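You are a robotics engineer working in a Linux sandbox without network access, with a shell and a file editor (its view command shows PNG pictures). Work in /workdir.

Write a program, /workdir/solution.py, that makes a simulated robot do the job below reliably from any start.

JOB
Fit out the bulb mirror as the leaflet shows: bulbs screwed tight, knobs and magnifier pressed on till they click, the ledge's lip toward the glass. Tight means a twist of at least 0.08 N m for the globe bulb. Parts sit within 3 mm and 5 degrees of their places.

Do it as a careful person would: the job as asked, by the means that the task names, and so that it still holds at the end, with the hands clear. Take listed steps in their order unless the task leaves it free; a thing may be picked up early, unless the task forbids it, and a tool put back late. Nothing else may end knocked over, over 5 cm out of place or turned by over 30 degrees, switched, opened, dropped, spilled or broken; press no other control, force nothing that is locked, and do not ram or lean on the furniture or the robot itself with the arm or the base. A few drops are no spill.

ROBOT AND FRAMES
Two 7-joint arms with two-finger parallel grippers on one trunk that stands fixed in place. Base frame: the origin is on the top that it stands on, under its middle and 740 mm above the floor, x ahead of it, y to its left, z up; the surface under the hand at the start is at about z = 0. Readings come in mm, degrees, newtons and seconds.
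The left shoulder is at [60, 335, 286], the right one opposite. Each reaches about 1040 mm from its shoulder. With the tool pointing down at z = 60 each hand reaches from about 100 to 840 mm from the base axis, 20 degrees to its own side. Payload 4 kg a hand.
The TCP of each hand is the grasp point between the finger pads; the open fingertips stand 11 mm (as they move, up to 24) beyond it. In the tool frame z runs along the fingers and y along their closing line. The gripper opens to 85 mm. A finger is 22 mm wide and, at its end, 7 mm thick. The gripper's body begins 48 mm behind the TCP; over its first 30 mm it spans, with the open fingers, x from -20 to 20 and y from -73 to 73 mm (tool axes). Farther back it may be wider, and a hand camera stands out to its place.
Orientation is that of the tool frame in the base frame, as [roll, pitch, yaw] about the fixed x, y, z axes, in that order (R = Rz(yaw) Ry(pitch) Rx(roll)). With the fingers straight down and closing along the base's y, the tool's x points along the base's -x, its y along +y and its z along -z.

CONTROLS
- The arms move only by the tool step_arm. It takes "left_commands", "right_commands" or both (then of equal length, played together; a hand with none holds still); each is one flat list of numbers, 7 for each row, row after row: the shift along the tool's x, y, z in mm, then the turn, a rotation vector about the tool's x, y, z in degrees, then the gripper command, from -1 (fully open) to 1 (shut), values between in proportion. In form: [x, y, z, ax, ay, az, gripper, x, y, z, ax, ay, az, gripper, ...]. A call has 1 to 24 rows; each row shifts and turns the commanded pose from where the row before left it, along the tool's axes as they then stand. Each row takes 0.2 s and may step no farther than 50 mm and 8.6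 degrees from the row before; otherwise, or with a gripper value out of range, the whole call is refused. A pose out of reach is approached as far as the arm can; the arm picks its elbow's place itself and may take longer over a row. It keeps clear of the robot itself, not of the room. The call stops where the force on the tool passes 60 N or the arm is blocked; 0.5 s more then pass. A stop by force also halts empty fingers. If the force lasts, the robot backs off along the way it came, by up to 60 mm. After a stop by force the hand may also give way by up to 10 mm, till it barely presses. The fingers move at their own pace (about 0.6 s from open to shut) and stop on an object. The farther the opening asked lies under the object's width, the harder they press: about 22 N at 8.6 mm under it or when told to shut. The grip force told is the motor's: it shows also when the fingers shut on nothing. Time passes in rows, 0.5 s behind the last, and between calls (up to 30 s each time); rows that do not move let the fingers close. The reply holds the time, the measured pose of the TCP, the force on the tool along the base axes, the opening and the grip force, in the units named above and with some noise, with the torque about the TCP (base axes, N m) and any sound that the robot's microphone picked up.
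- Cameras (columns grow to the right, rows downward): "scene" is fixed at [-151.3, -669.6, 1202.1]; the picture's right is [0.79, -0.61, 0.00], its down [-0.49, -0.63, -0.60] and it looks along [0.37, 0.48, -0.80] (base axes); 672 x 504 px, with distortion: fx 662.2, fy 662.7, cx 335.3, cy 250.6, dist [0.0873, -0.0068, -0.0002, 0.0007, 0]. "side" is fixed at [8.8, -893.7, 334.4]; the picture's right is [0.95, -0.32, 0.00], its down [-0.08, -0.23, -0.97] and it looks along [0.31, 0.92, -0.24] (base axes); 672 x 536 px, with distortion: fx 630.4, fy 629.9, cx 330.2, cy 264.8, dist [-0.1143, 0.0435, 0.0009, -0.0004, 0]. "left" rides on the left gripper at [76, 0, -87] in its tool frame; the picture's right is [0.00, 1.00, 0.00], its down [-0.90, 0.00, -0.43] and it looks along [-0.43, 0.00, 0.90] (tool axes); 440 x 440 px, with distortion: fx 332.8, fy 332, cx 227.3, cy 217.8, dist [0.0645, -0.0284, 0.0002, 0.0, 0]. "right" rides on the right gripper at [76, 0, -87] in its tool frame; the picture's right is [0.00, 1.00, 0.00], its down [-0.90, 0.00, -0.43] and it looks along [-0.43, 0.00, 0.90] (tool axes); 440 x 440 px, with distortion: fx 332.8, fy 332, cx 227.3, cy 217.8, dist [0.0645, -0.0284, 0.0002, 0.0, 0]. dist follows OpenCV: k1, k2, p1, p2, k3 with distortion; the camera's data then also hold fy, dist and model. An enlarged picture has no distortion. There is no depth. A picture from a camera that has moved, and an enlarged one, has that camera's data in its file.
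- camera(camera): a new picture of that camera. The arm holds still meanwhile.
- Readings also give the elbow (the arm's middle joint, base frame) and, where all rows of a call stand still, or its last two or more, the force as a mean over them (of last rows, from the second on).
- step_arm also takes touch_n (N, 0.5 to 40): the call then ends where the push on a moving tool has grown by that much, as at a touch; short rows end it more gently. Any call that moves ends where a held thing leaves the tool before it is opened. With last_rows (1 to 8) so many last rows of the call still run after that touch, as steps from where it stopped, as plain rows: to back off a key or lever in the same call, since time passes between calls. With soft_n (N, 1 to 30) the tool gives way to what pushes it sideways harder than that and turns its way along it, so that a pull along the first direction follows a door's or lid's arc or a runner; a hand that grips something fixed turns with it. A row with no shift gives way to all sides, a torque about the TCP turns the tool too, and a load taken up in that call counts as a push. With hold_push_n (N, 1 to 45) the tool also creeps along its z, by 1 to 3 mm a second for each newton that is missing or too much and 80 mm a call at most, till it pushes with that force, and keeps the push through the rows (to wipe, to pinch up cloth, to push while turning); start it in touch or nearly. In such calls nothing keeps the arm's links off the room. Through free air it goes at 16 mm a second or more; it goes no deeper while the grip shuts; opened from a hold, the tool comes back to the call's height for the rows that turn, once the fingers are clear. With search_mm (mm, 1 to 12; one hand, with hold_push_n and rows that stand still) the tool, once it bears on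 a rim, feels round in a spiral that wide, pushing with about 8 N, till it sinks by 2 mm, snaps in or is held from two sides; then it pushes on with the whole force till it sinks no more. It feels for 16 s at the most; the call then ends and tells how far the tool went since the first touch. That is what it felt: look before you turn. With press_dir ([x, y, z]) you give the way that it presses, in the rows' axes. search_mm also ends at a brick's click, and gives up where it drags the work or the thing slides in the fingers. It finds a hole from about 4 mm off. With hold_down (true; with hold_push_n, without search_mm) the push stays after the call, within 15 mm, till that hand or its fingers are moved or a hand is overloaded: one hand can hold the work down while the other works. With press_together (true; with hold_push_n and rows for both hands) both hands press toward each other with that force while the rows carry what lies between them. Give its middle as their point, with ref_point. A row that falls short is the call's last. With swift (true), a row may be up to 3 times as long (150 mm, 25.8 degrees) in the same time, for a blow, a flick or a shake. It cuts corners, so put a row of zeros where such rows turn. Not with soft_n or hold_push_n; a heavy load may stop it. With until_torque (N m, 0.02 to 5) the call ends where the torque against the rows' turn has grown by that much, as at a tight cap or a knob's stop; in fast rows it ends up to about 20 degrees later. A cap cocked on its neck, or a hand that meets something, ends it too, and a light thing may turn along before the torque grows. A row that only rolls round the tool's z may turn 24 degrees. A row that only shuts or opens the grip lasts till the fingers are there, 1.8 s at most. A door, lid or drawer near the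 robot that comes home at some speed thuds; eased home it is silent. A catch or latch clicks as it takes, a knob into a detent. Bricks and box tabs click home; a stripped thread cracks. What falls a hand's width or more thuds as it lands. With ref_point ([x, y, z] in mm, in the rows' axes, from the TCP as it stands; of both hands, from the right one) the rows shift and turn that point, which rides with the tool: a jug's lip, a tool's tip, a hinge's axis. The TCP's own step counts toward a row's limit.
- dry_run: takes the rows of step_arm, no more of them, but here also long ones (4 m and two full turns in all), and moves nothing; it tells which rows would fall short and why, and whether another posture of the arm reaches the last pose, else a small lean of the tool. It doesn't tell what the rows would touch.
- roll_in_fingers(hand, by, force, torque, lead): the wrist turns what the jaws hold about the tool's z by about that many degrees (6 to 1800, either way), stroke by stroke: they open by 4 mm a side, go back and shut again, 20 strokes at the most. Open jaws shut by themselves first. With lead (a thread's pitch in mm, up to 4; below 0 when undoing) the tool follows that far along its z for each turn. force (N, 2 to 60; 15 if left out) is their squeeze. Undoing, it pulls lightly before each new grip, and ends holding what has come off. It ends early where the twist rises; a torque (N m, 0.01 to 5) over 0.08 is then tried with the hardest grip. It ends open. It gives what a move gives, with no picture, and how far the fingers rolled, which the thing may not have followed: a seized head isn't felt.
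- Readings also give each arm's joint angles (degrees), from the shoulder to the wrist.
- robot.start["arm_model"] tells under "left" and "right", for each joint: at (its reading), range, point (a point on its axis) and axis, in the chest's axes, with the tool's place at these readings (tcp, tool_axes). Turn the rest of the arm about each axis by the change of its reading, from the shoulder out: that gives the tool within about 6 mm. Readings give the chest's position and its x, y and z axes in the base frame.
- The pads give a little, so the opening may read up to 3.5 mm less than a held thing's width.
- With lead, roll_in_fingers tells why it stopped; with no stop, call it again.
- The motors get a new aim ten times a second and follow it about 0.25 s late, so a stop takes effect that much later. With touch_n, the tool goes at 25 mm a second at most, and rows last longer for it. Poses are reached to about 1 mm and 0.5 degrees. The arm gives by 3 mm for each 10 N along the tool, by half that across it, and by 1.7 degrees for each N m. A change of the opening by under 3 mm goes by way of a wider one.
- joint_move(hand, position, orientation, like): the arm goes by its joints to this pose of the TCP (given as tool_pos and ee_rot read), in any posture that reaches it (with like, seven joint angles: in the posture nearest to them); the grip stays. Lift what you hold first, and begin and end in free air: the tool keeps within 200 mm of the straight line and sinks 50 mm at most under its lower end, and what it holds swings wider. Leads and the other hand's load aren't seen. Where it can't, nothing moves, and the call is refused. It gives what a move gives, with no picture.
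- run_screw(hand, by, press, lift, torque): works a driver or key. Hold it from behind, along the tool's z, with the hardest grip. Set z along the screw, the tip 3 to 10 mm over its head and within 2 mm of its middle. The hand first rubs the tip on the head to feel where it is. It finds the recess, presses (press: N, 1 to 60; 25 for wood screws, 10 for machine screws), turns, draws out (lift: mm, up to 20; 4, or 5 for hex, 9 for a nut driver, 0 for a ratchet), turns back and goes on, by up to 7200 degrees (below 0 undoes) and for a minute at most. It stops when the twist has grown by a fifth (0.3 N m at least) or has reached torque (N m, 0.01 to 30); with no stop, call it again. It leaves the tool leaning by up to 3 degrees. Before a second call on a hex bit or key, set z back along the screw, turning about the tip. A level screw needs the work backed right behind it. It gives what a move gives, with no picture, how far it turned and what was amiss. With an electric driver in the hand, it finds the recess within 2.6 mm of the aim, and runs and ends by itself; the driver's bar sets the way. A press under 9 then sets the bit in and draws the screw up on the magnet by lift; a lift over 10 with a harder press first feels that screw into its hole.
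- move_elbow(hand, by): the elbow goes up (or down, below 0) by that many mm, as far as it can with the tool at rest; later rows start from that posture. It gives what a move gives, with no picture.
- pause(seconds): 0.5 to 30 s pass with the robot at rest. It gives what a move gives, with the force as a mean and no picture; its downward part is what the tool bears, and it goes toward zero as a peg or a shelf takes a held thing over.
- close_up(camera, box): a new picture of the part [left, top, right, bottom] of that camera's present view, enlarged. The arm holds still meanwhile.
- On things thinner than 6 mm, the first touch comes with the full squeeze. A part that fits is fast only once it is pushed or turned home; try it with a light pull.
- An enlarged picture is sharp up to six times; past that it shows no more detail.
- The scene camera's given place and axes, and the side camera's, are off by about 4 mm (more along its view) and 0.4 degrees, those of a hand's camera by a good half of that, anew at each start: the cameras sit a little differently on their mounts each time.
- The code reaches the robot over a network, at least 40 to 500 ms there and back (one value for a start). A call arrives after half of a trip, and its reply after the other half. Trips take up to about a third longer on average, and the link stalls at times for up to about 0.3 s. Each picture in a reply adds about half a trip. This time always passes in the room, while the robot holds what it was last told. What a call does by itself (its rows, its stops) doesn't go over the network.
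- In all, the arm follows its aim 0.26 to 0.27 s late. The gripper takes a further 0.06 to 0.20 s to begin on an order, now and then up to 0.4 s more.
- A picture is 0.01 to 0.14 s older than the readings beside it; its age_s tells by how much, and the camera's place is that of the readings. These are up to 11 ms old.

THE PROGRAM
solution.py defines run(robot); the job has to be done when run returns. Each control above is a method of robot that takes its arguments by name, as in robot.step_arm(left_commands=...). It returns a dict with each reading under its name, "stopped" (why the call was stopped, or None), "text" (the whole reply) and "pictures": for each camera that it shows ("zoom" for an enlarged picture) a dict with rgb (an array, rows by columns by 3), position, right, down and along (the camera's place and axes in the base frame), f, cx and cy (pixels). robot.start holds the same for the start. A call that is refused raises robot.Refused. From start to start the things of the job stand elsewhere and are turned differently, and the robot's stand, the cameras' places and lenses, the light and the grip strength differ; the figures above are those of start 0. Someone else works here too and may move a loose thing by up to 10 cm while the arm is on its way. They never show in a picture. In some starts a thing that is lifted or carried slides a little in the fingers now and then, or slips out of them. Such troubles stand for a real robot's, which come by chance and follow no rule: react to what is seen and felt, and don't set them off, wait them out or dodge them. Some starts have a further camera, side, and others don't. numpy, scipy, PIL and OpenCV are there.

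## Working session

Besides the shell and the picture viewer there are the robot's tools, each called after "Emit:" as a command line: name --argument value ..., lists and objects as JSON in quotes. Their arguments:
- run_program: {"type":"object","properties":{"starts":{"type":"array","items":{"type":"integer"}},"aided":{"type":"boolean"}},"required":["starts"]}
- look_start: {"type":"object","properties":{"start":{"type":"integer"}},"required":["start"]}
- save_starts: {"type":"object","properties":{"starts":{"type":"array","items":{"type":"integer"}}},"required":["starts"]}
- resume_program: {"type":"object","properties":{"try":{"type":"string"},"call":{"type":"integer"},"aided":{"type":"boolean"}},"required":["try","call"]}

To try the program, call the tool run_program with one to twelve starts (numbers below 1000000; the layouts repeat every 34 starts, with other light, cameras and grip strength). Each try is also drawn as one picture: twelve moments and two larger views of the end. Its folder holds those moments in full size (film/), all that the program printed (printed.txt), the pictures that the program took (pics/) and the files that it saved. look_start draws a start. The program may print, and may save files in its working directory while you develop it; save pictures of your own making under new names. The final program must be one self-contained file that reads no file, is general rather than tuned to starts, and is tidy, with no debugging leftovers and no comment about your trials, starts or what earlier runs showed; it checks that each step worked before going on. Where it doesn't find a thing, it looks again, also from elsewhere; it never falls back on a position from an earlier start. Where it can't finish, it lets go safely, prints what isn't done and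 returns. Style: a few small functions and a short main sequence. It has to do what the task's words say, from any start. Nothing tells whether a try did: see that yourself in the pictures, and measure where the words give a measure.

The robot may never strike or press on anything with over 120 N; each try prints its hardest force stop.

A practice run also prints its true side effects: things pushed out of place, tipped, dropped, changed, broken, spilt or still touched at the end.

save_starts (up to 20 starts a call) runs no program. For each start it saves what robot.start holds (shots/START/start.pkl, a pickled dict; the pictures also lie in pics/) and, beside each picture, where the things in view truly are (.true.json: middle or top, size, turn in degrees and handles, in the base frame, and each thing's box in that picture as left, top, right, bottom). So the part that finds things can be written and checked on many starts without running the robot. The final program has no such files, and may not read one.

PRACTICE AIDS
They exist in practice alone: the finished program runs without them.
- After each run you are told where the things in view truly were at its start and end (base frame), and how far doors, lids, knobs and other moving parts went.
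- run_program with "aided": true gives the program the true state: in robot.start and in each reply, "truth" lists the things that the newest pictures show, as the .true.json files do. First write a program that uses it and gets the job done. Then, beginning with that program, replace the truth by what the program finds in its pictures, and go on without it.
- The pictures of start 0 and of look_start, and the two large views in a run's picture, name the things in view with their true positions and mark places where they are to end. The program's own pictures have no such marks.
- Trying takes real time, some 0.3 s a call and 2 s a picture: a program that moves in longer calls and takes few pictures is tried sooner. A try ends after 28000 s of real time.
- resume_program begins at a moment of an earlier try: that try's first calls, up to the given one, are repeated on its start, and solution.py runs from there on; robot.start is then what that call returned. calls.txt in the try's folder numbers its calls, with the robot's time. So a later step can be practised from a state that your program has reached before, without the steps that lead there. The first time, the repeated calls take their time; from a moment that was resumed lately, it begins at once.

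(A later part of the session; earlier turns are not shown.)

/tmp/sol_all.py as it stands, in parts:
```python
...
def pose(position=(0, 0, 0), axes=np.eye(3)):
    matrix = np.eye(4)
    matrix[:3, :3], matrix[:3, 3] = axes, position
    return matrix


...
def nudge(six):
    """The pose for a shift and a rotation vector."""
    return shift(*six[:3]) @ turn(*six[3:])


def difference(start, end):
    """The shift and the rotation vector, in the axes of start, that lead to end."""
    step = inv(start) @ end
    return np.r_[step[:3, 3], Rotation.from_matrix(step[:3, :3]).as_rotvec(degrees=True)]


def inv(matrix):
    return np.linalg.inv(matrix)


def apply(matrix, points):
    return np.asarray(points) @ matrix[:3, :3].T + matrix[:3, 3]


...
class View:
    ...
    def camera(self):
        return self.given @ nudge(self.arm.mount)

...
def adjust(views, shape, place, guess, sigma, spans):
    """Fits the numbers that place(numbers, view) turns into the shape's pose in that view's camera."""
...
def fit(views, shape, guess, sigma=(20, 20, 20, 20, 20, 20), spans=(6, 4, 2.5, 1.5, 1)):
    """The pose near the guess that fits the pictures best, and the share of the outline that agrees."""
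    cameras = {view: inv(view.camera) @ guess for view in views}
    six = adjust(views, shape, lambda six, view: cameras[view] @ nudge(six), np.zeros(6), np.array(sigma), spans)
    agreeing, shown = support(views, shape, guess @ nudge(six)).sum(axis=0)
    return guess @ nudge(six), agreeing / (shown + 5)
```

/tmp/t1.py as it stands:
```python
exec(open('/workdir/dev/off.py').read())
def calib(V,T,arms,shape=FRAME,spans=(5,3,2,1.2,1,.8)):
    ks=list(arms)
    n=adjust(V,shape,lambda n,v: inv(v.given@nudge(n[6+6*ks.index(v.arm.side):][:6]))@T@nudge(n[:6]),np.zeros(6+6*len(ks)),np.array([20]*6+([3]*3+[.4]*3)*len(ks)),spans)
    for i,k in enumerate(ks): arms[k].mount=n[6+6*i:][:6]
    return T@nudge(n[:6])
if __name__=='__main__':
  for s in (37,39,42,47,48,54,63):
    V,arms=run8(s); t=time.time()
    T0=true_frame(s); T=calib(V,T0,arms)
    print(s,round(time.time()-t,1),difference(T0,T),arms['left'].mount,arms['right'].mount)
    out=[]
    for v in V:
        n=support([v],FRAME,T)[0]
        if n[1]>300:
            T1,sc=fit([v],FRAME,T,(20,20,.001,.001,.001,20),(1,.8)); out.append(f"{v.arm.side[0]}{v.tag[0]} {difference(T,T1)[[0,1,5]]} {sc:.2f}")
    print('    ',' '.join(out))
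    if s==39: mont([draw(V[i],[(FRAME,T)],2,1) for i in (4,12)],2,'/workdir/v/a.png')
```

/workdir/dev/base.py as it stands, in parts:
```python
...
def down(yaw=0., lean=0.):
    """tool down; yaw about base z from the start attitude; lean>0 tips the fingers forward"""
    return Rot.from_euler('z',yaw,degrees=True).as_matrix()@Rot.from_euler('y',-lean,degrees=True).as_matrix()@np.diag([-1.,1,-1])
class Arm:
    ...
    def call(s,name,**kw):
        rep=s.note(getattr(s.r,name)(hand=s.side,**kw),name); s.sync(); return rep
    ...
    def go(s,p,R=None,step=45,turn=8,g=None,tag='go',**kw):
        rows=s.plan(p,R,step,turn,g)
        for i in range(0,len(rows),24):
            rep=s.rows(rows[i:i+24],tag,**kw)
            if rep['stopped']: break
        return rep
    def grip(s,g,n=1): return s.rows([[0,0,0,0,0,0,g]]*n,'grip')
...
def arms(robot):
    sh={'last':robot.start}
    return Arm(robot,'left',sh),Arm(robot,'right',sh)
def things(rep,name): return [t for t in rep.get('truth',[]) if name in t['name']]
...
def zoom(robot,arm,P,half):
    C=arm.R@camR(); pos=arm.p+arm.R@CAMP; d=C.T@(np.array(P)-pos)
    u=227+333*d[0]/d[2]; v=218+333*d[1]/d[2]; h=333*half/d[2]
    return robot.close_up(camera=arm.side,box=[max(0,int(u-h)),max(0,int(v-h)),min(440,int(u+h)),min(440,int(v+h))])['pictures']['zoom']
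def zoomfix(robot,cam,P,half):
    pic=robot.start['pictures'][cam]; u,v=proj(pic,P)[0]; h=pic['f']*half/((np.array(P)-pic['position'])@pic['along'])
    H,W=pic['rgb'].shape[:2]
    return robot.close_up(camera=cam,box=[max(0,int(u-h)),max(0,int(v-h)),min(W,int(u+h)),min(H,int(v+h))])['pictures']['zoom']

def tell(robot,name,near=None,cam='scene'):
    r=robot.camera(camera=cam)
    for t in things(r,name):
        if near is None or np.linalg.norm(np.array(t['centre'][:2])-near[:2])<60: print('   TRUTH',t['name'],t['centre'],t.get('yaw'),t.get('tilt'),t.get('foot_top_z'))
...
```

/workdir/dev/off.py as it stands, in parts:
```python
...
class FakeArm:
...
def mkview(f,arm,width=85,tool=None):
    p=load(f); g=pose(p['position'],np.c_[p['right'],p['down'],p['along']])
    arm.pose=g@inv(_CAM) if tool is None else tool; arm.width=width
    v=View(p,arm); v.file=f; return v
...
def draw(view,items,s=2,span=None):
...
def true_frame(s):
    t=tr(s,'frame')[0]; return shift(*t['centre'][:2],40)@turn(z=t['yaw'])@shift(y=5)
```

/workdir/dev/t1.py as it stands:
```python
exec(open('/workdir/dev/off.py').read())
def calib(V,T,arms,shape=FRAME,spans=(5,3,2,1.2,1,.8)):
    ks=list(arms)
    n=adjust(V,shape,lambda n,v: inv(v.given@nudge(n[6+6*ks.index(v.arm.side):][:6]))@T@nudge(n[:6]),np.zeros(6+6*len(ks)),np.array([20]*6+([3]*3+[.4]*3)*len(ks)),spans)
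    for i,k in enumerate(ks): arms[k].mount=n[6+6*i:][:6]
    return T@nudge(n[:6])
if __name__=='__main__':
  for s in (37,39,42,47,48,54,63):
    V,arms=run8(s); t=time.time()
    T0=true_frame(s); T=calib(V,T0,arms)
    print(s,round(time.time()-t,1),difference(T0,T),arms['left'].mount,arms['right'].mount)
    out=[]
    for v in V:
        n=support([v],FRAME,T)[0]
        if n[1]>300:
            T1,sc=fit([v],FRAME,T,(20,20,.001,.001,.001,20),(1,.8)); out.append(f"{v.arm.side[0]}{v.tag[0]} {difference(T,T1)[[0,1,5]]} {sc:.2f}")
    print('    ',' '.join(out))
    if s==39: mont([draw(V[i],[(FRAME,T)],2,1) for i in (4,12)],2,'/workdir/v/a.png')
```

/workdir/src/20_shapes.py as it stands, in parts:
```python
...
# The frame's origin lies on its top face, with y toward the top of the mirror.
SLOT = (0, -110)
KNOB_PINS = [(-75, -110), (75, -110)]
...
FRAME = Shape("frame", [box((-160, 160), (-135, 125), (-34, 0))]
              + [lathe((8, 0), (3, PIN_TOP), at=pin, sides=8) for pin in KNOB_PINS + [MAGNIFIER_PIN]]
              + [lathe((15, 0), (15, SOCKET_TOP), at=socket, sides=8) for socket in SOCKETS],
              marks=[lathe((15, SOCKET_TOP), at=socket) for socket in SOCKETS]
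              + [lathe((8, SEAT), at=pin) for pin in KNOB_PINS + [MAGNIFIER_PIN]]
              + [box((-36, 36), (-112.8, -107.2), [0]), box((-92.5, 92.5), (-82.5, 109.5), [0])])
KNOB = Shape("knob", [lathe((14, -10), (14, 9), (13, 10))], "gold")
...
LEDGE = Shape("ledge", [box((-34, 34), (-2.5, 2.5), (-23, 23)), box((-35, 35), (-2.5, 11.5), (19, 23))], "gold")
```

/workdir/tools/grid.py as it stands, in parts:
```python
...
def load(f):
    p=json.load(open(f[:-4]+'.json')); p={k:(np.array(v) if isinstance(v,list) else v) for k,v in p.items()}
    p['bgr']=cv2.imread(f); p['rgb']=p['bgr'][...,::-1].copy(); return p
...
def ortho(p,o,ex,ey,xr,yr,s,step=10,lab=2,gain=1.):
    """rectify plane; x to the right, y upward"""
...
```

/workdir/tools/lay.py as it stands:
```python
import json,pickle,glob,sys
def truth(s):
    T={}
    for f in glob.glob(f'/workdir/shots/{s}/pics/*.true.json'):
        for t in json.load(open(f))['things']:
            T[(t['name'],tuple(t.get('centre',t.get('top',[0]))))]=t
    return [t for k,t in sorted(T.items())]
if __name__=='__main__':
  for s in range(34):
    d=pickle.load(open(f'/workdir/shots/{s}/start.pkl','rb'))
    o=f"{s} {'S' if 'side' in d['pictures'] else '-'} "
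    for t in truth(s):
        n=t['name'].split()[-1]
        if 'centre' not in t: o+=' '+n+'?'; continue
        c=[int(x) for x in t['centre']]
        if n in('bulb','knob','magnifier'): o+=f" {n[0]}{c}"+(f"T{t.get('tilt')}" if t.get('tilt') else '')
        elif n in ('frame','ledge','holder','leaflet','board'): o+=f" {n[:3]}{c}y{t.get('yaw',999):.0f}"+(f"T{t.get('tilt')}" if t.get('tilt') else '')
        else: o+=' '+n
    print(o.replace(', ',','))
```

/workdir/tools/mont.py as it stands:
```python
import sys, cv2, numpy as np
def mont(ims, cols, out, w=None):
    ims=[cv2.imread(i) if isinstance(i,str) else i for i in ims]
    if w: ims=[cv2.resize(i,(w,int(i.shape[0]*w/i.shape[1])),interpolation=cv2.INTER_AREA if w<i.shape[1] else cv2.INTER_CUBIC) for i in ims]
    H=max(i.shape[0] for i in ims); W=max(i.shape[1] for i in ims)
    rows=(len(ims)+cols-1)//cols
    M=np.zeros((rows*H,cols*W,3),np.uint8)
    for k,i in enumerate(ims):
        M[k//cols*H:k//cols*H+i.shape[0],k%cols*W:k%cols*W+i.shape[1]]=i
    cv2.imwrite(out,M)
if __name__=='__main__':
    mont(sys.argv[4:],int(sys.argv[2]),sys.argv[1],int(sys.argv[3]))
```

```bash
cd /workdir && sed -i 's/KNOB_PINS = .*/KNOB_PINS = [(-75, -109.5), (75, -109.5)]/; s/box((-36, 36), (-112.8, -107.2), \[0\]), box((-92.5, 92.5), (-82.5, 109.5), \[0\])/box((-35.7, 35.7), (-112.4, -106.3), [0]), box((-91.7, 91.7), (-82.8, 110.7), [0.7])/; s/SLOT = (0, -110)/SLOT = (0, -109.4)/' src/20_shapes.py && cat > dev/t3.py <<'E'
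exec(open('/workdir/dev/t1.py').read().split("if __name__")[0])
from grid import ortho
arm=FakeArm('right'); fs=sorted(glob.glob('/workdir/runs/004_start4/pics/*zoom.png'))
V=[mkview(f,arm) for f in fs[:19]]
T=calib(V[:9],true_frame(4),{'right':arm},spans=(4,3,2,1.2,1,.8,.5,.5)); print(difference(true_frame(4),T),arm.mount)
def pic(v):
    C=v.camera; return dict(position=C[:3,3],right=C[:3,0],down=C[:3,1],along=C[:3,2],f=v.f,cx=v.centre[0],cy=v.centre[1],bgr=v.rgb[...,::-1].astype(np.uint8))
if __name__=='__main__':
  ims=[ortho(pic(v),T[:3,3],T[:3,0],T[:3,1],(-44,44),(-118,-100),20,1,5) for v in V[1:3]]
  for v in V[1:3]: print(apply(inv(T),v.camera[:3,3]))
  mont(ims,1,'/workdir/v/a.png')
  mont([draw(v,[(FRAME,T)],1) for v in V[1:9]],4,'/workdir/v/b.png')
E
python3 dev/t3.py
```

```text
[0.82 0.38 0.5  0.16 0.06 0.02] [-1.17  0.97  3.74 -0.03  0.07  0.05]
[  2.32 -51.83 215.1 ]
[126.14 -85.18 181.87]
```

View /workdir/v/a.png

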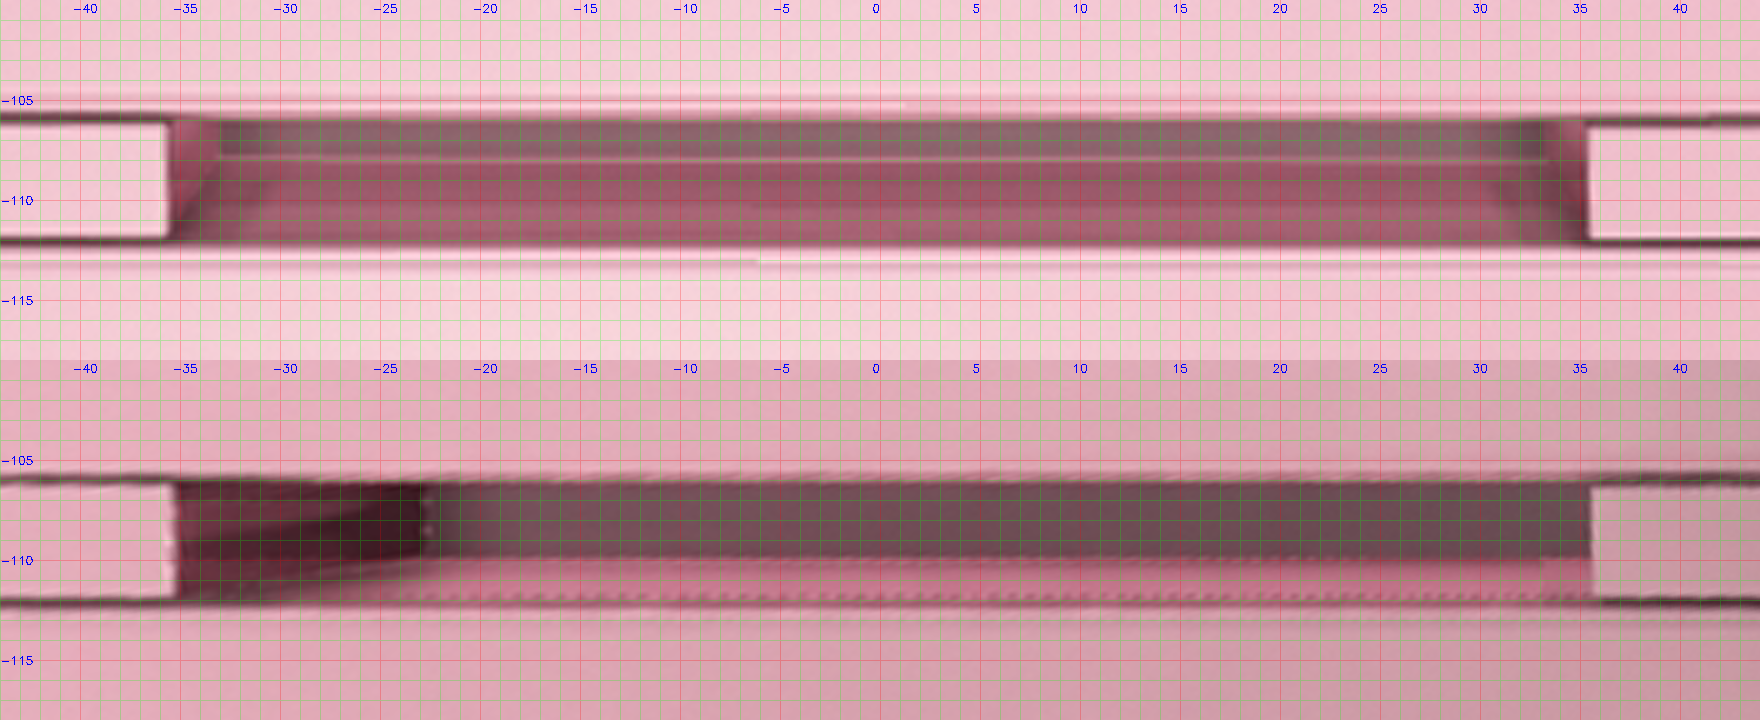

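View /workdir/v/b.png

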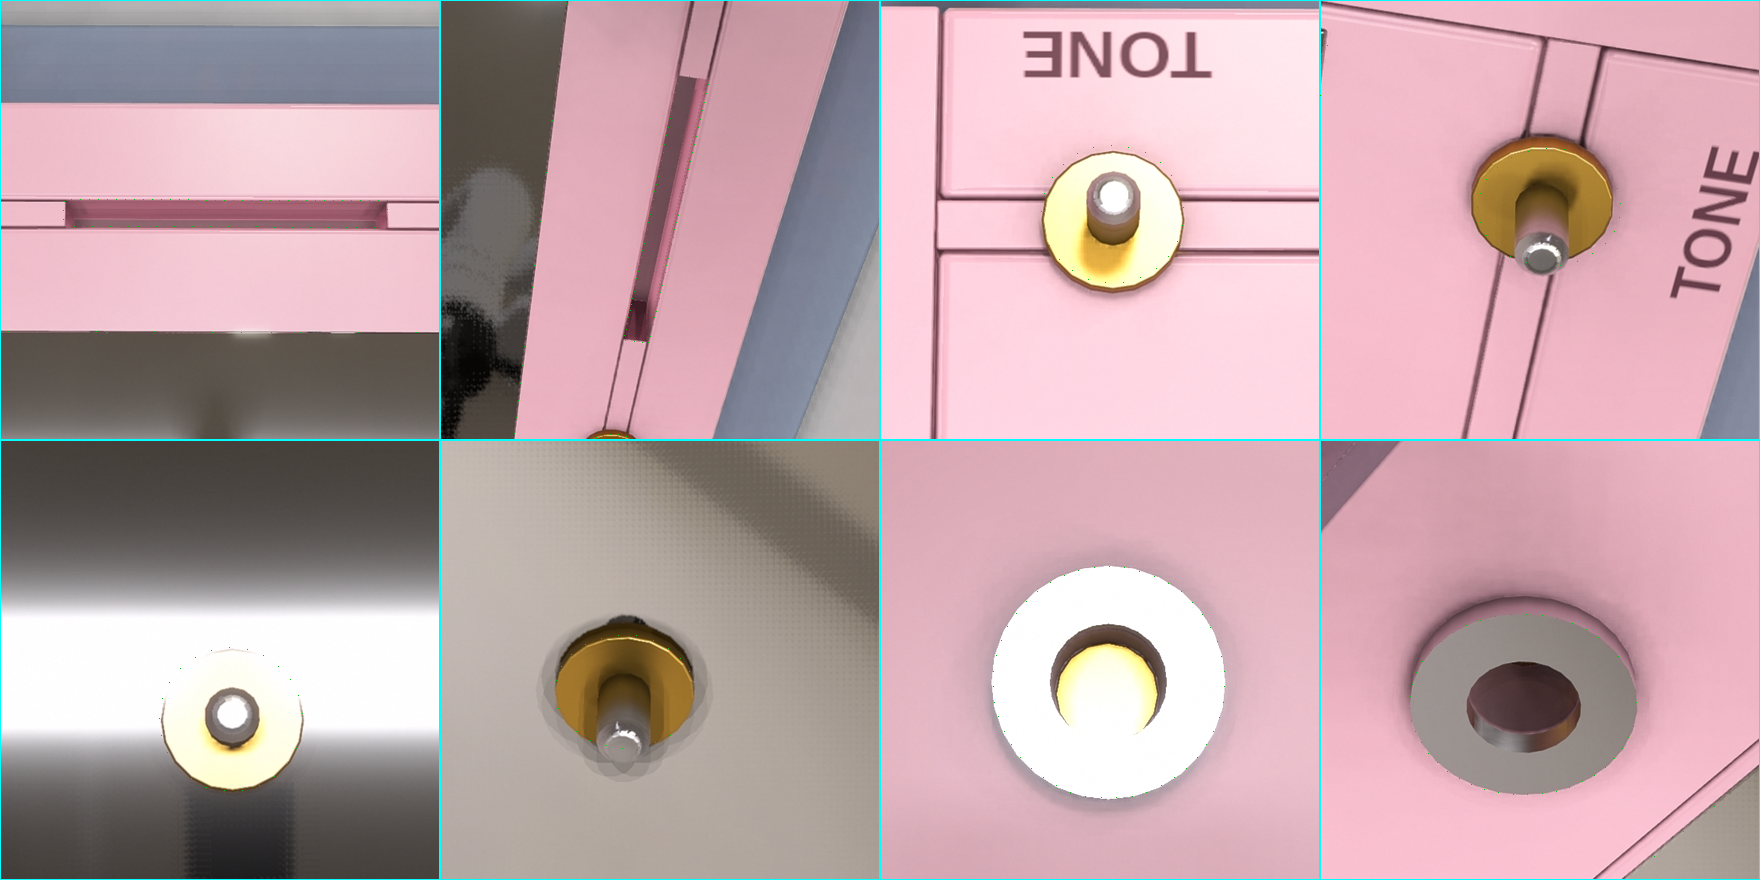

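```bash
cd /workdir && sed -i 's/KNOB_PINS = .*/KNOB_PINS = [(-75, -109), (75, -109)]/; s/box((-35.7, 35.7), (-112.4, -106.3), \[0\])/box((-35.5, 35.5), (-112.1, -105.9), [0])/; s/SLOT = (0, -109.4)/SLOT = (0, -109)/' src/20_shapes.py && cat > dev/t4.py <<'E'
exec(open('/workdir/dev/t3.py').read().split("if __name__")[0])
u=np.array([.292,.956,0]); Ro=np.array([u,Z,np.cross(u,Z)]).T
L0=pose((224,-388,8.5),Ro)
L,sc=fit(V[9:11],LEDGE,L0,spans=(6,4,2.5,1.5,1,1)); print(L,sc,difference(L0,L))
ims=[draw(v,[(LEDGE,L)],2,1) for v in V[9:11]]
mont(ims,2,'/workdir/v/a.png')
E
python3 dev/t4.py
```

```text
Traceback (most recent call last):
  File "/workdir/dev/t4.py", line 1, in <module>
    exec(open('/workdir/dev/t3.py').read().split("if __name__")[0])
    ~~~~^^^^^^^^^^^^^^^^^^^^^^^^^^^^^^^^^^^^^^^^^^^^^^^^^^^^^^^^^^^
  File "<string>", line 1
    exec(open('/workdir/dev/t1.py').read().split("
                                                 ^
SyntaxError: unterminated string literal (detected at line 1)
```

View /workdir/v/a.png

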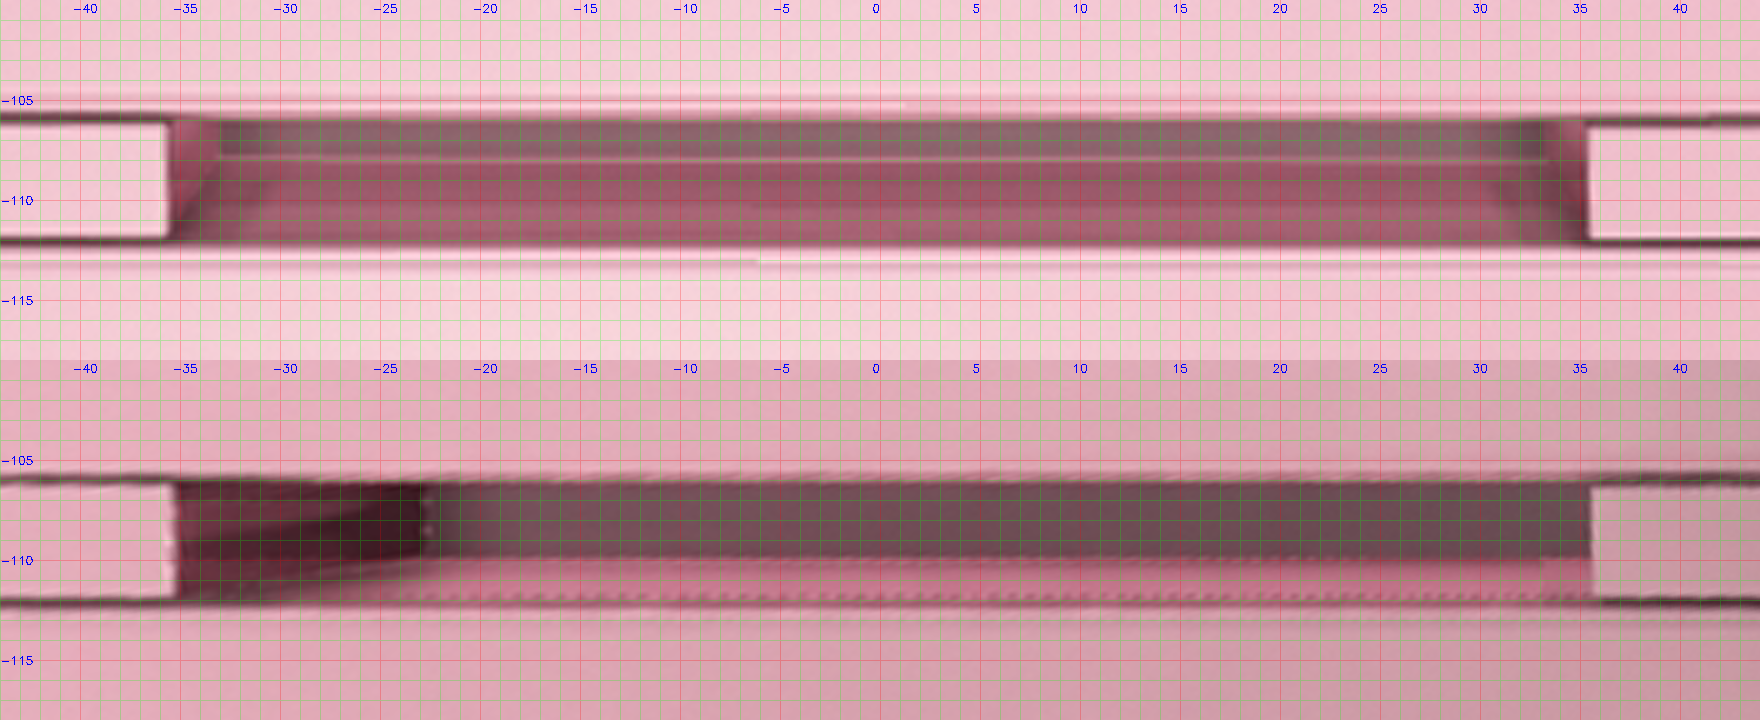

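```bash
cd /workdir && cat >> dev/off.py <<'E'
def calib(V,T,arms,shape=FRAME,spans=(5,3,2,1.2,1,.8)):
    ks=list(arms)
    n=adjust(V,shape,lambda n,v: inv(v.given@nudge(n[6+6*ks.index(v.arm.side):][:6]))@T@nudge(n[:6]),np.zeros(6+6*len(ks)),np.array([20]*6+([3]*3+[.4]*3)*len(ks)),spans)
    for i,k in enumerate(ks): arms[k].mount=n[6+6*i:][:6]
    return T@nudge(n[:6])
E
cat > dev/t4.py <<'E'
exec(open('/workdir/dev/off.py').read())
arm=FakeArm('right'); fs=sorted(glob.glob('/workdir/runs/004_start4/pics/*zoom.png'))
V=[mkview(f,arm) for f in fs[:19]]
T=calib(V[:9],true_frame(4),{'right':arm},spans=(4,3,2,1.2,1,.8,.5,.5)); print(difference(true_frame(4),T),arm.mount)
u=np.array([.292,.956,0]); Ro=np.array([u,Z,np.cross(u,Z)]).T
L0=pose((224,-388,8.5),Ro)
L,sc=fit(V[9:11],LEDGE,L0,spans=(6,4,2.5,1.5,1,1)); print(L,sc,difference(L0,L))
ims=[draw(v,[(LEDGE,L)],2,1) for v in V[9:11]]
mont(ims,2,'/workdir/v/a.png')
E
python3 dev/t4.py
```

```text
[1.14 0.56 0.97 0.11 0.12 0.01] [-1.57  1.11  3.36 -0.03  0.08  0.05]
[[   0.29    0.01    0.96  224.46]
 [   0.96    0.02   -0.29 -388.48]
 [  -0.02    1.      0.      7.91]
 [   0.      0.      0.      1.  ]] 0.7839667557898463 [-0.33 -0.59  0.58 -0.02  0.27 -1.31]
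```

View /workdir/v/a.png

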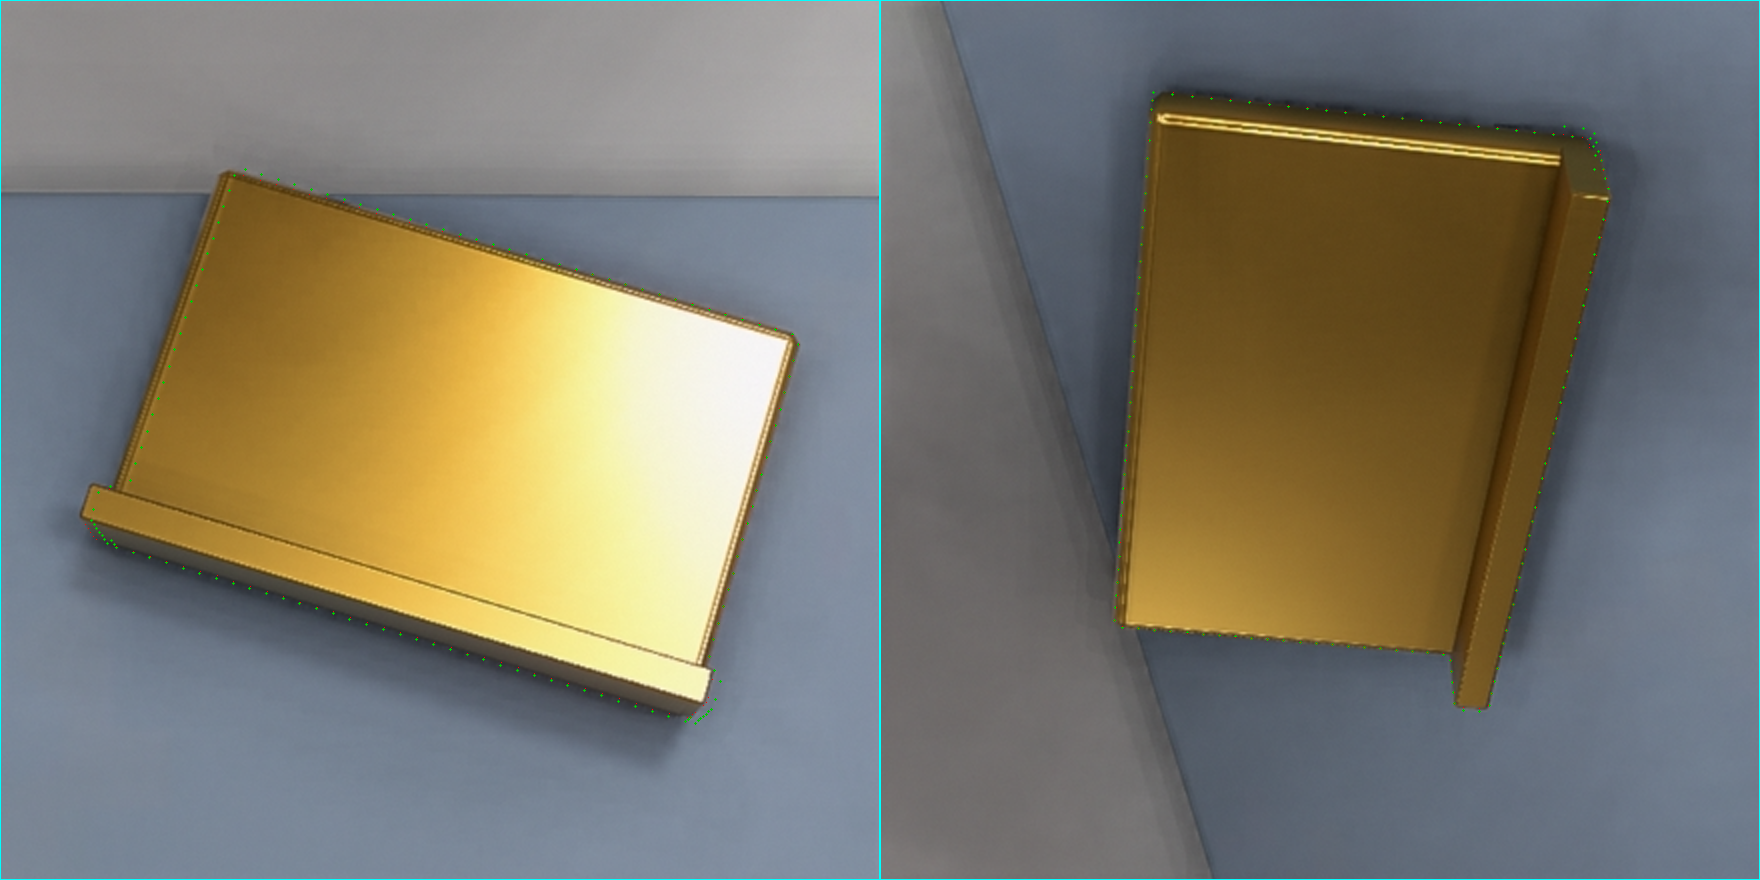

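```bash
cd /workdir
python3 - <<'E'
import pickle,numpy as np
np.set_printoptions(precision=2,suppress=True,linewidth=170)
d=pickle.load(open('shots/0/start.pkl','rb'))
print(d.keys()); print(d['text'][-900:])
for s in('left','right'):
    m=d['arm_model'][s]; print(s,[k for k in m])
    for k,v in m.items():
        if isinstance(v,list) and isinstance(v[0],dict):
            for j in v: print('  ',j)
        else: print(k,v)
for s in range(0,34,3):
    d=pickle.load(open(f'shots/{s}/start.pkl','rb')); print(s,d['left_joint angles'],d['left_elbow'],d['right_joint angles'],d['right_elbow'],d['left_tool_pos'],d['chest position'])
E
head -60 runs/009_start4/calls.txt | cut -c1-200 | tail -32; cat dev/e7.py
```

```text
dict_keys(['stopped', 'text', 'time', 'left_tool_pos', 'left_ee_rot', 'left_wrist_force', 'left_wrist_torque', 'left_width', 'left_finger_force', 'left_joint angles', 'left_elbow', 'right_tool_pos', 'right_ee_rot', 'right_wrist_force', 'right_wrist_torque', 'right_width', 'right_finger_force', 'right_joint angles', 'right_elbow', 'chest position', 'chest axes', 'pictures', 'arm_model'])
time: 0.0
left_tool_pos: [435.6, 148.4, 318.7]
left_ee_rot: [180.0, 0.0, -180.0]
left_wrist_force: [0.2, 0.4, 0.0]
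left_wrist_torque: [-0.02, -0.02, 0.0]
left_width: 85.4
left_finger_force: 0.0
left_joint angles: [-4.0, 19.8, -42.0, 85.6, 13.3, 79.7, 141.3]
left_elbow: [196.2, 348.1, 684.5]
right_tool_pos: [426.4, -171.9, 286.9]
right_ee_rot: [180.0, 0.0, 180.0]
right_wrist_force: [-0.5, 0.3, 0.6]
right_wrist_torque: [-0.02, 0.0, -0.01]
right_width: 85.5
right_finger_force: 0.1
right_joint angles: [-10.7, 19.4, -46.0, 93.2, 14.4, 73.5, 142.2]
right_elbow: [191.9, -362.9, 682.6]
chest position: [0.0, -0.0, 285.8]
chest axes: [[1.0, 0.0, 0.0], [0.0, 1.0, 0.0], [0.0, 0.0, 1.0]]
left ['at', 'range', 'point', 'axis', 'slides', 'tcp', 'tool_axes']
at [-4.0, 19.8, -41.96, 85.63, 13.3, 79.66, 141.34]
range [[-175.0, 175.0], [-126.0, 126.0], [-175.0, 175.0], [2.0, 145.0], [-175.0, 175.0], [-117.0, 117.0], [-175.0, 175.0]]
point [[60.0, 330.0, -128.3], [59.6, 335.4, 0.0], [130.3, 346.7, 198.0], [197.7, 346.7, 397.4], [354.1, 213.6, 361.4], [435.4, 148.3, 342.4], [435.3, 148.2, 174.9]]
axis [[0.0, 0.0, -1.0], [-0.0698, 0.9976, 0.0], [0.3379, 0.0237, 0.9409], [0.5756, 0.7857, -0.2265], [0.7682, -0.6145, -0.1795], [0.6247, 0.7809, -0.0001], [-0.0001, -0.0001, -1.0]]
slides [False, False, False, False, False, False, False]
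tcp [435.3, 148.2, 32.9]
tool_axes [[-1.0, 0.0, 0.0001], [0.0, 1.0, -0.0001], [-0.0001, -0.0001, -1.0]]
right ['at', 'range', 'point', 'axis', 'slides', 'tcp', 'tool_axes']
at [-10.7, 19.4, -45.99, 93.25, 14.42, 73.48, 142.21]
range [[-175.0, 175.0], [-126.0, 126.0], [-175.0, 175.0], [2.0, 145.0], [-175.0, 175.0], [-117.0, 117.0], [-175.0, 175.0]]
point [[60.0, -330.0, -128.3], [59.0, -335.3, 0.0], [126.5, -354.5, 198.5], [191.7, -362.4, 398.4], [346.2, -234.7, 340.8], [426.4, -172.4, 310.7], [426.4, -172.2, 143.3]]
axis [[0.0, 0.0, 1.0], [0.1857, 0.9826, 0.0], [-0.3264, 0.0617, -0.9432], [-0.5375, 0.8087, 0.2389], [-0.7578, -0.5875, 0.2839], [-0.6127, 0.7903, 0.0001], [-0.0003, -0.0003, 1.0]]
slides [False, False, False, False, False, False, False]
tcp [426.4, -172.1, 1.2]
tool_axes [[-1.0, 0.0001, -0.0003], [0.0001, 1.0, 0.0003], [0.0003, 0.0003, -1.0]]
0 [-4.0, 19.8, -42.0, 85.6, 13.3, 79.7, 141.3] [196.2, 348.1, 684.5] [-10.7, 19.4, -46.0, 93.2, 14.4, 73.5, 142.2] [191.9, -362.9, 682.6] [435.6, 148.4, 318.7] [0.0, -0.0, 285.8]
3 [-2.0, 13.7, -31.0, 88.0, 7.1, 80.3, 150.5] [157.0, 339.3, 695.3] [-33.8, 33.5, -71.0, 89.9, 32.0, 79.6, 139.9] [245.0, -465.1, 640.3] [422.5, 181.3, 333.9] [0.0, 0.1, 286.0]
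6 [6.4, 5.8, 27.6, 90.3, -2.7, 84.5, -158.7] [104.7, 329.1, 706.0] [42.5, 17.8, -2.1, 79.2, 0.7, 83.0, 135.4] [156.3, -249.1, 685.5] [399.4, 438.4, 364.7] [0.1, -0.2, 285.7]
9 [4.2, 21.9, -34.0, 87.9, 12.5, 74.1, 140.3] [213.8, 326.3, 680.3] [-33.6, 20.3, -73.6, 86.3, 19.5, 87.8, 140.2] [169.4, -414.0, 680.0] [442.1, 126.7, 283.2] [-0.0, 0.1, 286.0]
12 [-44.8, 37.1, -83.7, 94.2, 37.2, 82.8, 137.3] [228.0, 511.8, 623.8] [13.1, 8.5, -26.2, 87.5, 3.8, 84.8, 140.6] [120.6, -322.8, 701.7] [455.2, 297.4, 280.5] [0.2, -0.0, 285.9]
15 [-19.7, 28.9, -50.6, 88.5, 22.9, 73.5, 146.1] [242.9, 404.4, 656.7] [20.9, 10.3, -19.9, 85.9, 3.5, 84.4, 139.2] [130.8, -307.3, 699.6] [491.8, 231.0, 260.5] [0.1, -0.1, 285.8]
18 [-1.3, 14.2, -28.0, 97.1, 7.0, 70.4, 151.7] [160.8, 338.1, 694.5] [36.7, 13.1, -4.0, 87.3, 1.0, 79.6, 139.3] [141.0, -278.3, 696.6] [417.8, 192.3, 280.6] [0.0, 0.1, 285.7]
21 [-39.3, 28.3, -70.9, 88.6, 26.9, 82.2, 146.9] [205.9, 461.8, 656.2] [-1.5, 20.7, -36.8, 93.8, 13.1, 69.8, 141.9] [205.6, -338.9, 682.3] [462.8, 285.3, 310.3] [-0.1, 0.2, 285.8]
24 [43.5, 26.9, 68.3, 93.4, -25.6, 77.2, -151.5] [207.4, 201.8, 659.9] [6.2, 22.5, -33.9, 84.1, 12.6, 77.2, 139.2] [218.5, -320.3, 674.6] [480.4, 343.0, 276.7] [-0.1, 0.2, 285.9]
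27 [-44.4, 35.6, -78.9, 97.3, 35.8, 77.6, 139.1] [226.5, 506.8, 636.1] [0.4, 21.6, -40.3, 82.4, 13.9, 81.1, 139.1] [208.6, -334.0, 679.9] [453.6, 299.6, 258.6] [-0.0, -0.1, 285.7]
30 [-0.4, 12.0, -25.5, 93.9, 5.3, 75.3, 154.1] [141.0, 335.0, 697.7] [1.0, 22.5, -37.1, 91.1, 14.1, 71.2, 139.4] [214.6, -335.3, 675.1] [415.1, 197.6, 309.4] [-0.2, -0.2, 285.7]
33 [31.7, 22.5, 64.9, 90.8, -20.6, 79.9, -144.9] [207.6, 248.9, 671.4] [11.8, 35.5, -28.1, 69.0, 16.2, 79.3, 141.5] [297.4, -284.0, 627.9] [463.2, 422.7, 305.4] [-0.1, 0.2, 285.9]
29 45.3 s step_arm
30 45.4 s close_up
31 45.5 s close_up
32 47.7 s step_arm
33 47.8 s close_up
34 50.0 s step_arm
35 51.8 s step_arm
36 52.9 s step_arm
37 54.5 s step_arm
38 55.8 s step_arm
39 56.8 s step_arm
40 59.8 s step_arm
41 63.3 s step_arm
42 64.9 s step_arm
43 66.1 s step_arm
44 67.8 s step_arm
45 69.2 s step_arm
46 70.8 s step_arm
47 73.3 s step_arm
48 73.3 s close_up
49 73.5 s close_up
50 76.5 s step_arm
51 76.6 s close_up
52 80.0 s step_arm
53 82.2 s step_arm
54 84.0 s step_arm
55 86.1 s step_arm
56 87.1 s step_arm
57 88.1 s step_arm
58 89.5 s step_arm
59 94.8 s step_arm
60 94.9 s camera
import sys
def ext(w): return 11+57.15*(np.sqrt(1-(w/114.3-.089)**2)-.756)
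def run(robot):
    sys.stdout=open('log.txt','w')
    L,R=arms(robot)
    loc=lambda x,y,z: np.array([363+y,-95-x,z])
    R.go([350,-350,300]); 
    for yaw,lean,d in ((170,0,450),(110,40,450),(180,50,450)):
        L.go(*view_pose([40,0,80],d,yaw,lean,0)); robot.close_up(camera='left',box=[0,0,440,440])
    L.go([350,250,330],down(180)); L.go([350,250,330],down(270))
    H=np.array([350,-200,250.])
    L.go(*view_pose(H-[0,0,20],350,270,64.5,0))
    for src,w in (([333,-454,32.5],28),([322,-311,28],54)):
        R.go([*src[:2],120],down(0),g=1-2*(w+25)/85); R.go(src); R.grip(1); R.go([*src[:2],110]); R.go(H)
        robot.close_up(camera='right',box=[60,220,400,440]); zoom(robot,L,H-[0,0,20],35)
        R.go(H,Rot.from_euler('x',60,degrees=True).as_matrix()@down(0)); zoom(robot,L,H+R.R[:,2]*20,35)
        R.go(H,down(0)); R.go([*src[:2],110]); R.go(src); R.width(w+25); R.go([*src[:2],120])
    R.grip(-1); R.go([330,-300,330],down(90)); L.go([350,250,330],down(180))
    src,dst=[333,322],loc(-125,85,0)
    L.go([*src,160],down(180),g=-0.5); L.go([*src,65]); L.grip(1); L.go([*src,160]); H=np.array([350,150,250.]); L.go(H)
    R.go(*view_pose(H-[0,0,25],300,90,64.5,0)); zoom(robot,R,H-[0,0,25],45); robot.close_up(camera='left',box=[60,160,400,440])
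    L.go(H,down(270)); zoom(robot,R,H-[0,0,25],45)
    R.go([330,-400,330],down(0))
    L.go([*dst[:2],160]); L.go([*dst[:2],110]); L.go([*dst[:2],70],touch_n=3,step=3)
    def roll(a,g,**kw):
        n=int(np.ceil(abs(a)/24)); L.rows([[0,0,0,0,0,a/n,g]]*n,'roll',**kw); print('J7',L['joint angles'][6])
    o=1-2*52/85; c=1-2*33/85
    for k,amt in enumerate((320,320,320)):
        L.grip(o); roll(-160-L['joint angles'][6] if k<2 else -170-L['joint angles'][6],o); L.grip(c)
        n=14; L.rows([[0,0,2.8*amt/360/n,0,0,amt/n,c]]*n,'screw'); tell(robot,'globe',dst,'left')
    L.grip(o); roll(-150-L['joint angles'][6],o); L.grip(1)
    for i in range(40):
        L.rows([[0,0,0,0,0,5,1]]+[[0,0,0,0,0,0,1]]*6,'tw')
        if i%5==4: tell(robot,'globe',dst,'left')
    L.width(60); L.go(L.cp+80*Z); tell(robot,'frame'); sys.stdout.flush()
```

```bash
cd /workdir && cat > dev/e8.py <<'E'
import sys
def run(robot):
    sys.stdout=open('log.txt','w')
    L,R=arms(robot)
    F=things(robot.start,'frame')[0]; a=np.radians(F['yaw']); c,s=np.cos(a),np.sin(a)
    loc=lambda x,y,z: np.array([F['centre'][0]+c*x-s*(y+5),F['centre'][1]+s*x+c*(y+5),z])
    R.go([350,-450,300])
    src=[321,357]; dst=loc(125,5,0); print(dst)
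    sg=1 if L['joint angles'][6]>0 else -1
    L.go([350,250,300],down(sg*90)); L.go([350,250,300],down(sg*179)); L.go([*src,200],down(180),g=-0.5); L.go([*src,65]); L.grip(1); L.go([*src,180])
    L.go([250,0,200]); L.go([*dst[:2],180]); robot.close_up(camera='left',box=[0,0,440,440])
    for yaw in (-90,-60,-30,0,30,60,90):
        print(yaw,robot.dry_run(left_commands=[0,0,0,0,0,yaw,1, 0,0,95,0,0,0,1])['text'][:300])
    L.go([*dst[:2],110]); L.go([*dst[:2],70],touch_n=3,step=3); tell(robot,'globe',dst,'left')
    zoomfix(robot,'scene',[80,0,80],120)
    for by in (20,45,90,180):
        r=L.call('roll_in_fingers',by=by,force=15,torque=0.2,lead=2.8); print(r['text']); tell(robot,'globe',dst,'left')
    zoomfix(robot,'scene',[80,0,80],120)
    r=L.call('roll_in_fingers',by=1000,force=15,torque=0.2,lead=2.8); print(r['text']); tell(robot,'globe',dst,'left')
    L.go(L.cp+120*Z); tell(robot,'frame'); sys.stdout.flush()
E
cat dev/base.py dev/e8.py > solution.py
```

```text
(no output)
```

Emit:
run_program --starts '[14]' --aided true

```text
start 14: the program ran to its end; ended at 43 s after 34 calls; force stops 0; side effects: none; picture: runs/010_start14/film.png
truly, at the start (base frame, mm): bulb mirror frame middle [236.0, -9.0, 28.0], turned 174.0 degrees; phone ledge middle [215.0, -349.0, 13.0], turned 55.0 degrees; globe bulb middle [458.0, 196.0, 41.0], turned 150.0 degrees; globe bulb middle [192.0, 281.0, 41.0], turned -106.0 degrees; globe bulb middle [321.0, 357.0, 41.0], turned 138.0 degrees; globe bulb middle [198.0, 352.0, 41.0], turned 78.0 degrees; globe bulb middle [473.0, 282.0, 41.0], turned -172.0 degrees; globe bulb middle [185.0, 200.0, 41.0], turned 86.0 degrees; dimmer knob middle [452.0, -399.0, 16.0], turned -71.0 degrees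; dimmer knob middle [333.0, -406.0, 16.0], turned 156.0 degrees; round magnifier middle [137.0, -212.0, 12.0], turned 20.0 degrees; bulb holder middle [337.0, 252.0, 17.0], turned -91.0 degrees; bulb mirror leaflet middle [636.0, -38.0, 133.0], turned -93.0 degrees; blue work board middle [331.0, -38.0, 8.0], turned -91.0 degrees; dressing table light button middle [738.0, -480.0, 363.0], slid to -0.0 (shut 0.0, open 3.0)
truly, at the end (base frame, mm): bulb mirror frame middle [236.0, -9.0, 28.0], turned 174.0 degrees; phone ledge middle [215.0, -349.0, 13.0], turned 55.0 degrees; globe bulb middle [458.0, 196.0, 41.0], turned 150.0 degrees; globe bulb middle [192.0, 281.0, 41.0], turned -106.0 degrees; globe bulb middle [145.0, 19.0, 53.0], turned 119.0 degrees; globe bulb middle [198.0, 352.0, 41.0], turned 78.0 degrees; globe bulb middle [473.0, 282.0, 41.0], turned -172.0 degrees; globe bulb middle [185.0, 200.0, 41.0], turned 86.0 degrees; dimmer knob middle [452.0, -399.0, 16.0], turned -71.0 degrees; dimmer knob middle [333.0, -406.0, 16.0], turned 156.0 degrees; round magnifier middle [137.0, -212.0, 12.0], turned 20.0 degrees; blue work board middle [331.0, -38.0, 8.0], turned -91.0 degrees; dressing table light button middle [738.0, -480.0, 363.0], slid to -0.0 (shut 0.0, open 3.0); bulb holder middle [337.0, 252.0, 17.0], turned -91.0 degrees
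truly, parts that move: dressing table light button slides from 0 (shut) to 3 (open) mm: -0 at the start, -0 to -0 on the way, -0 at the end
```

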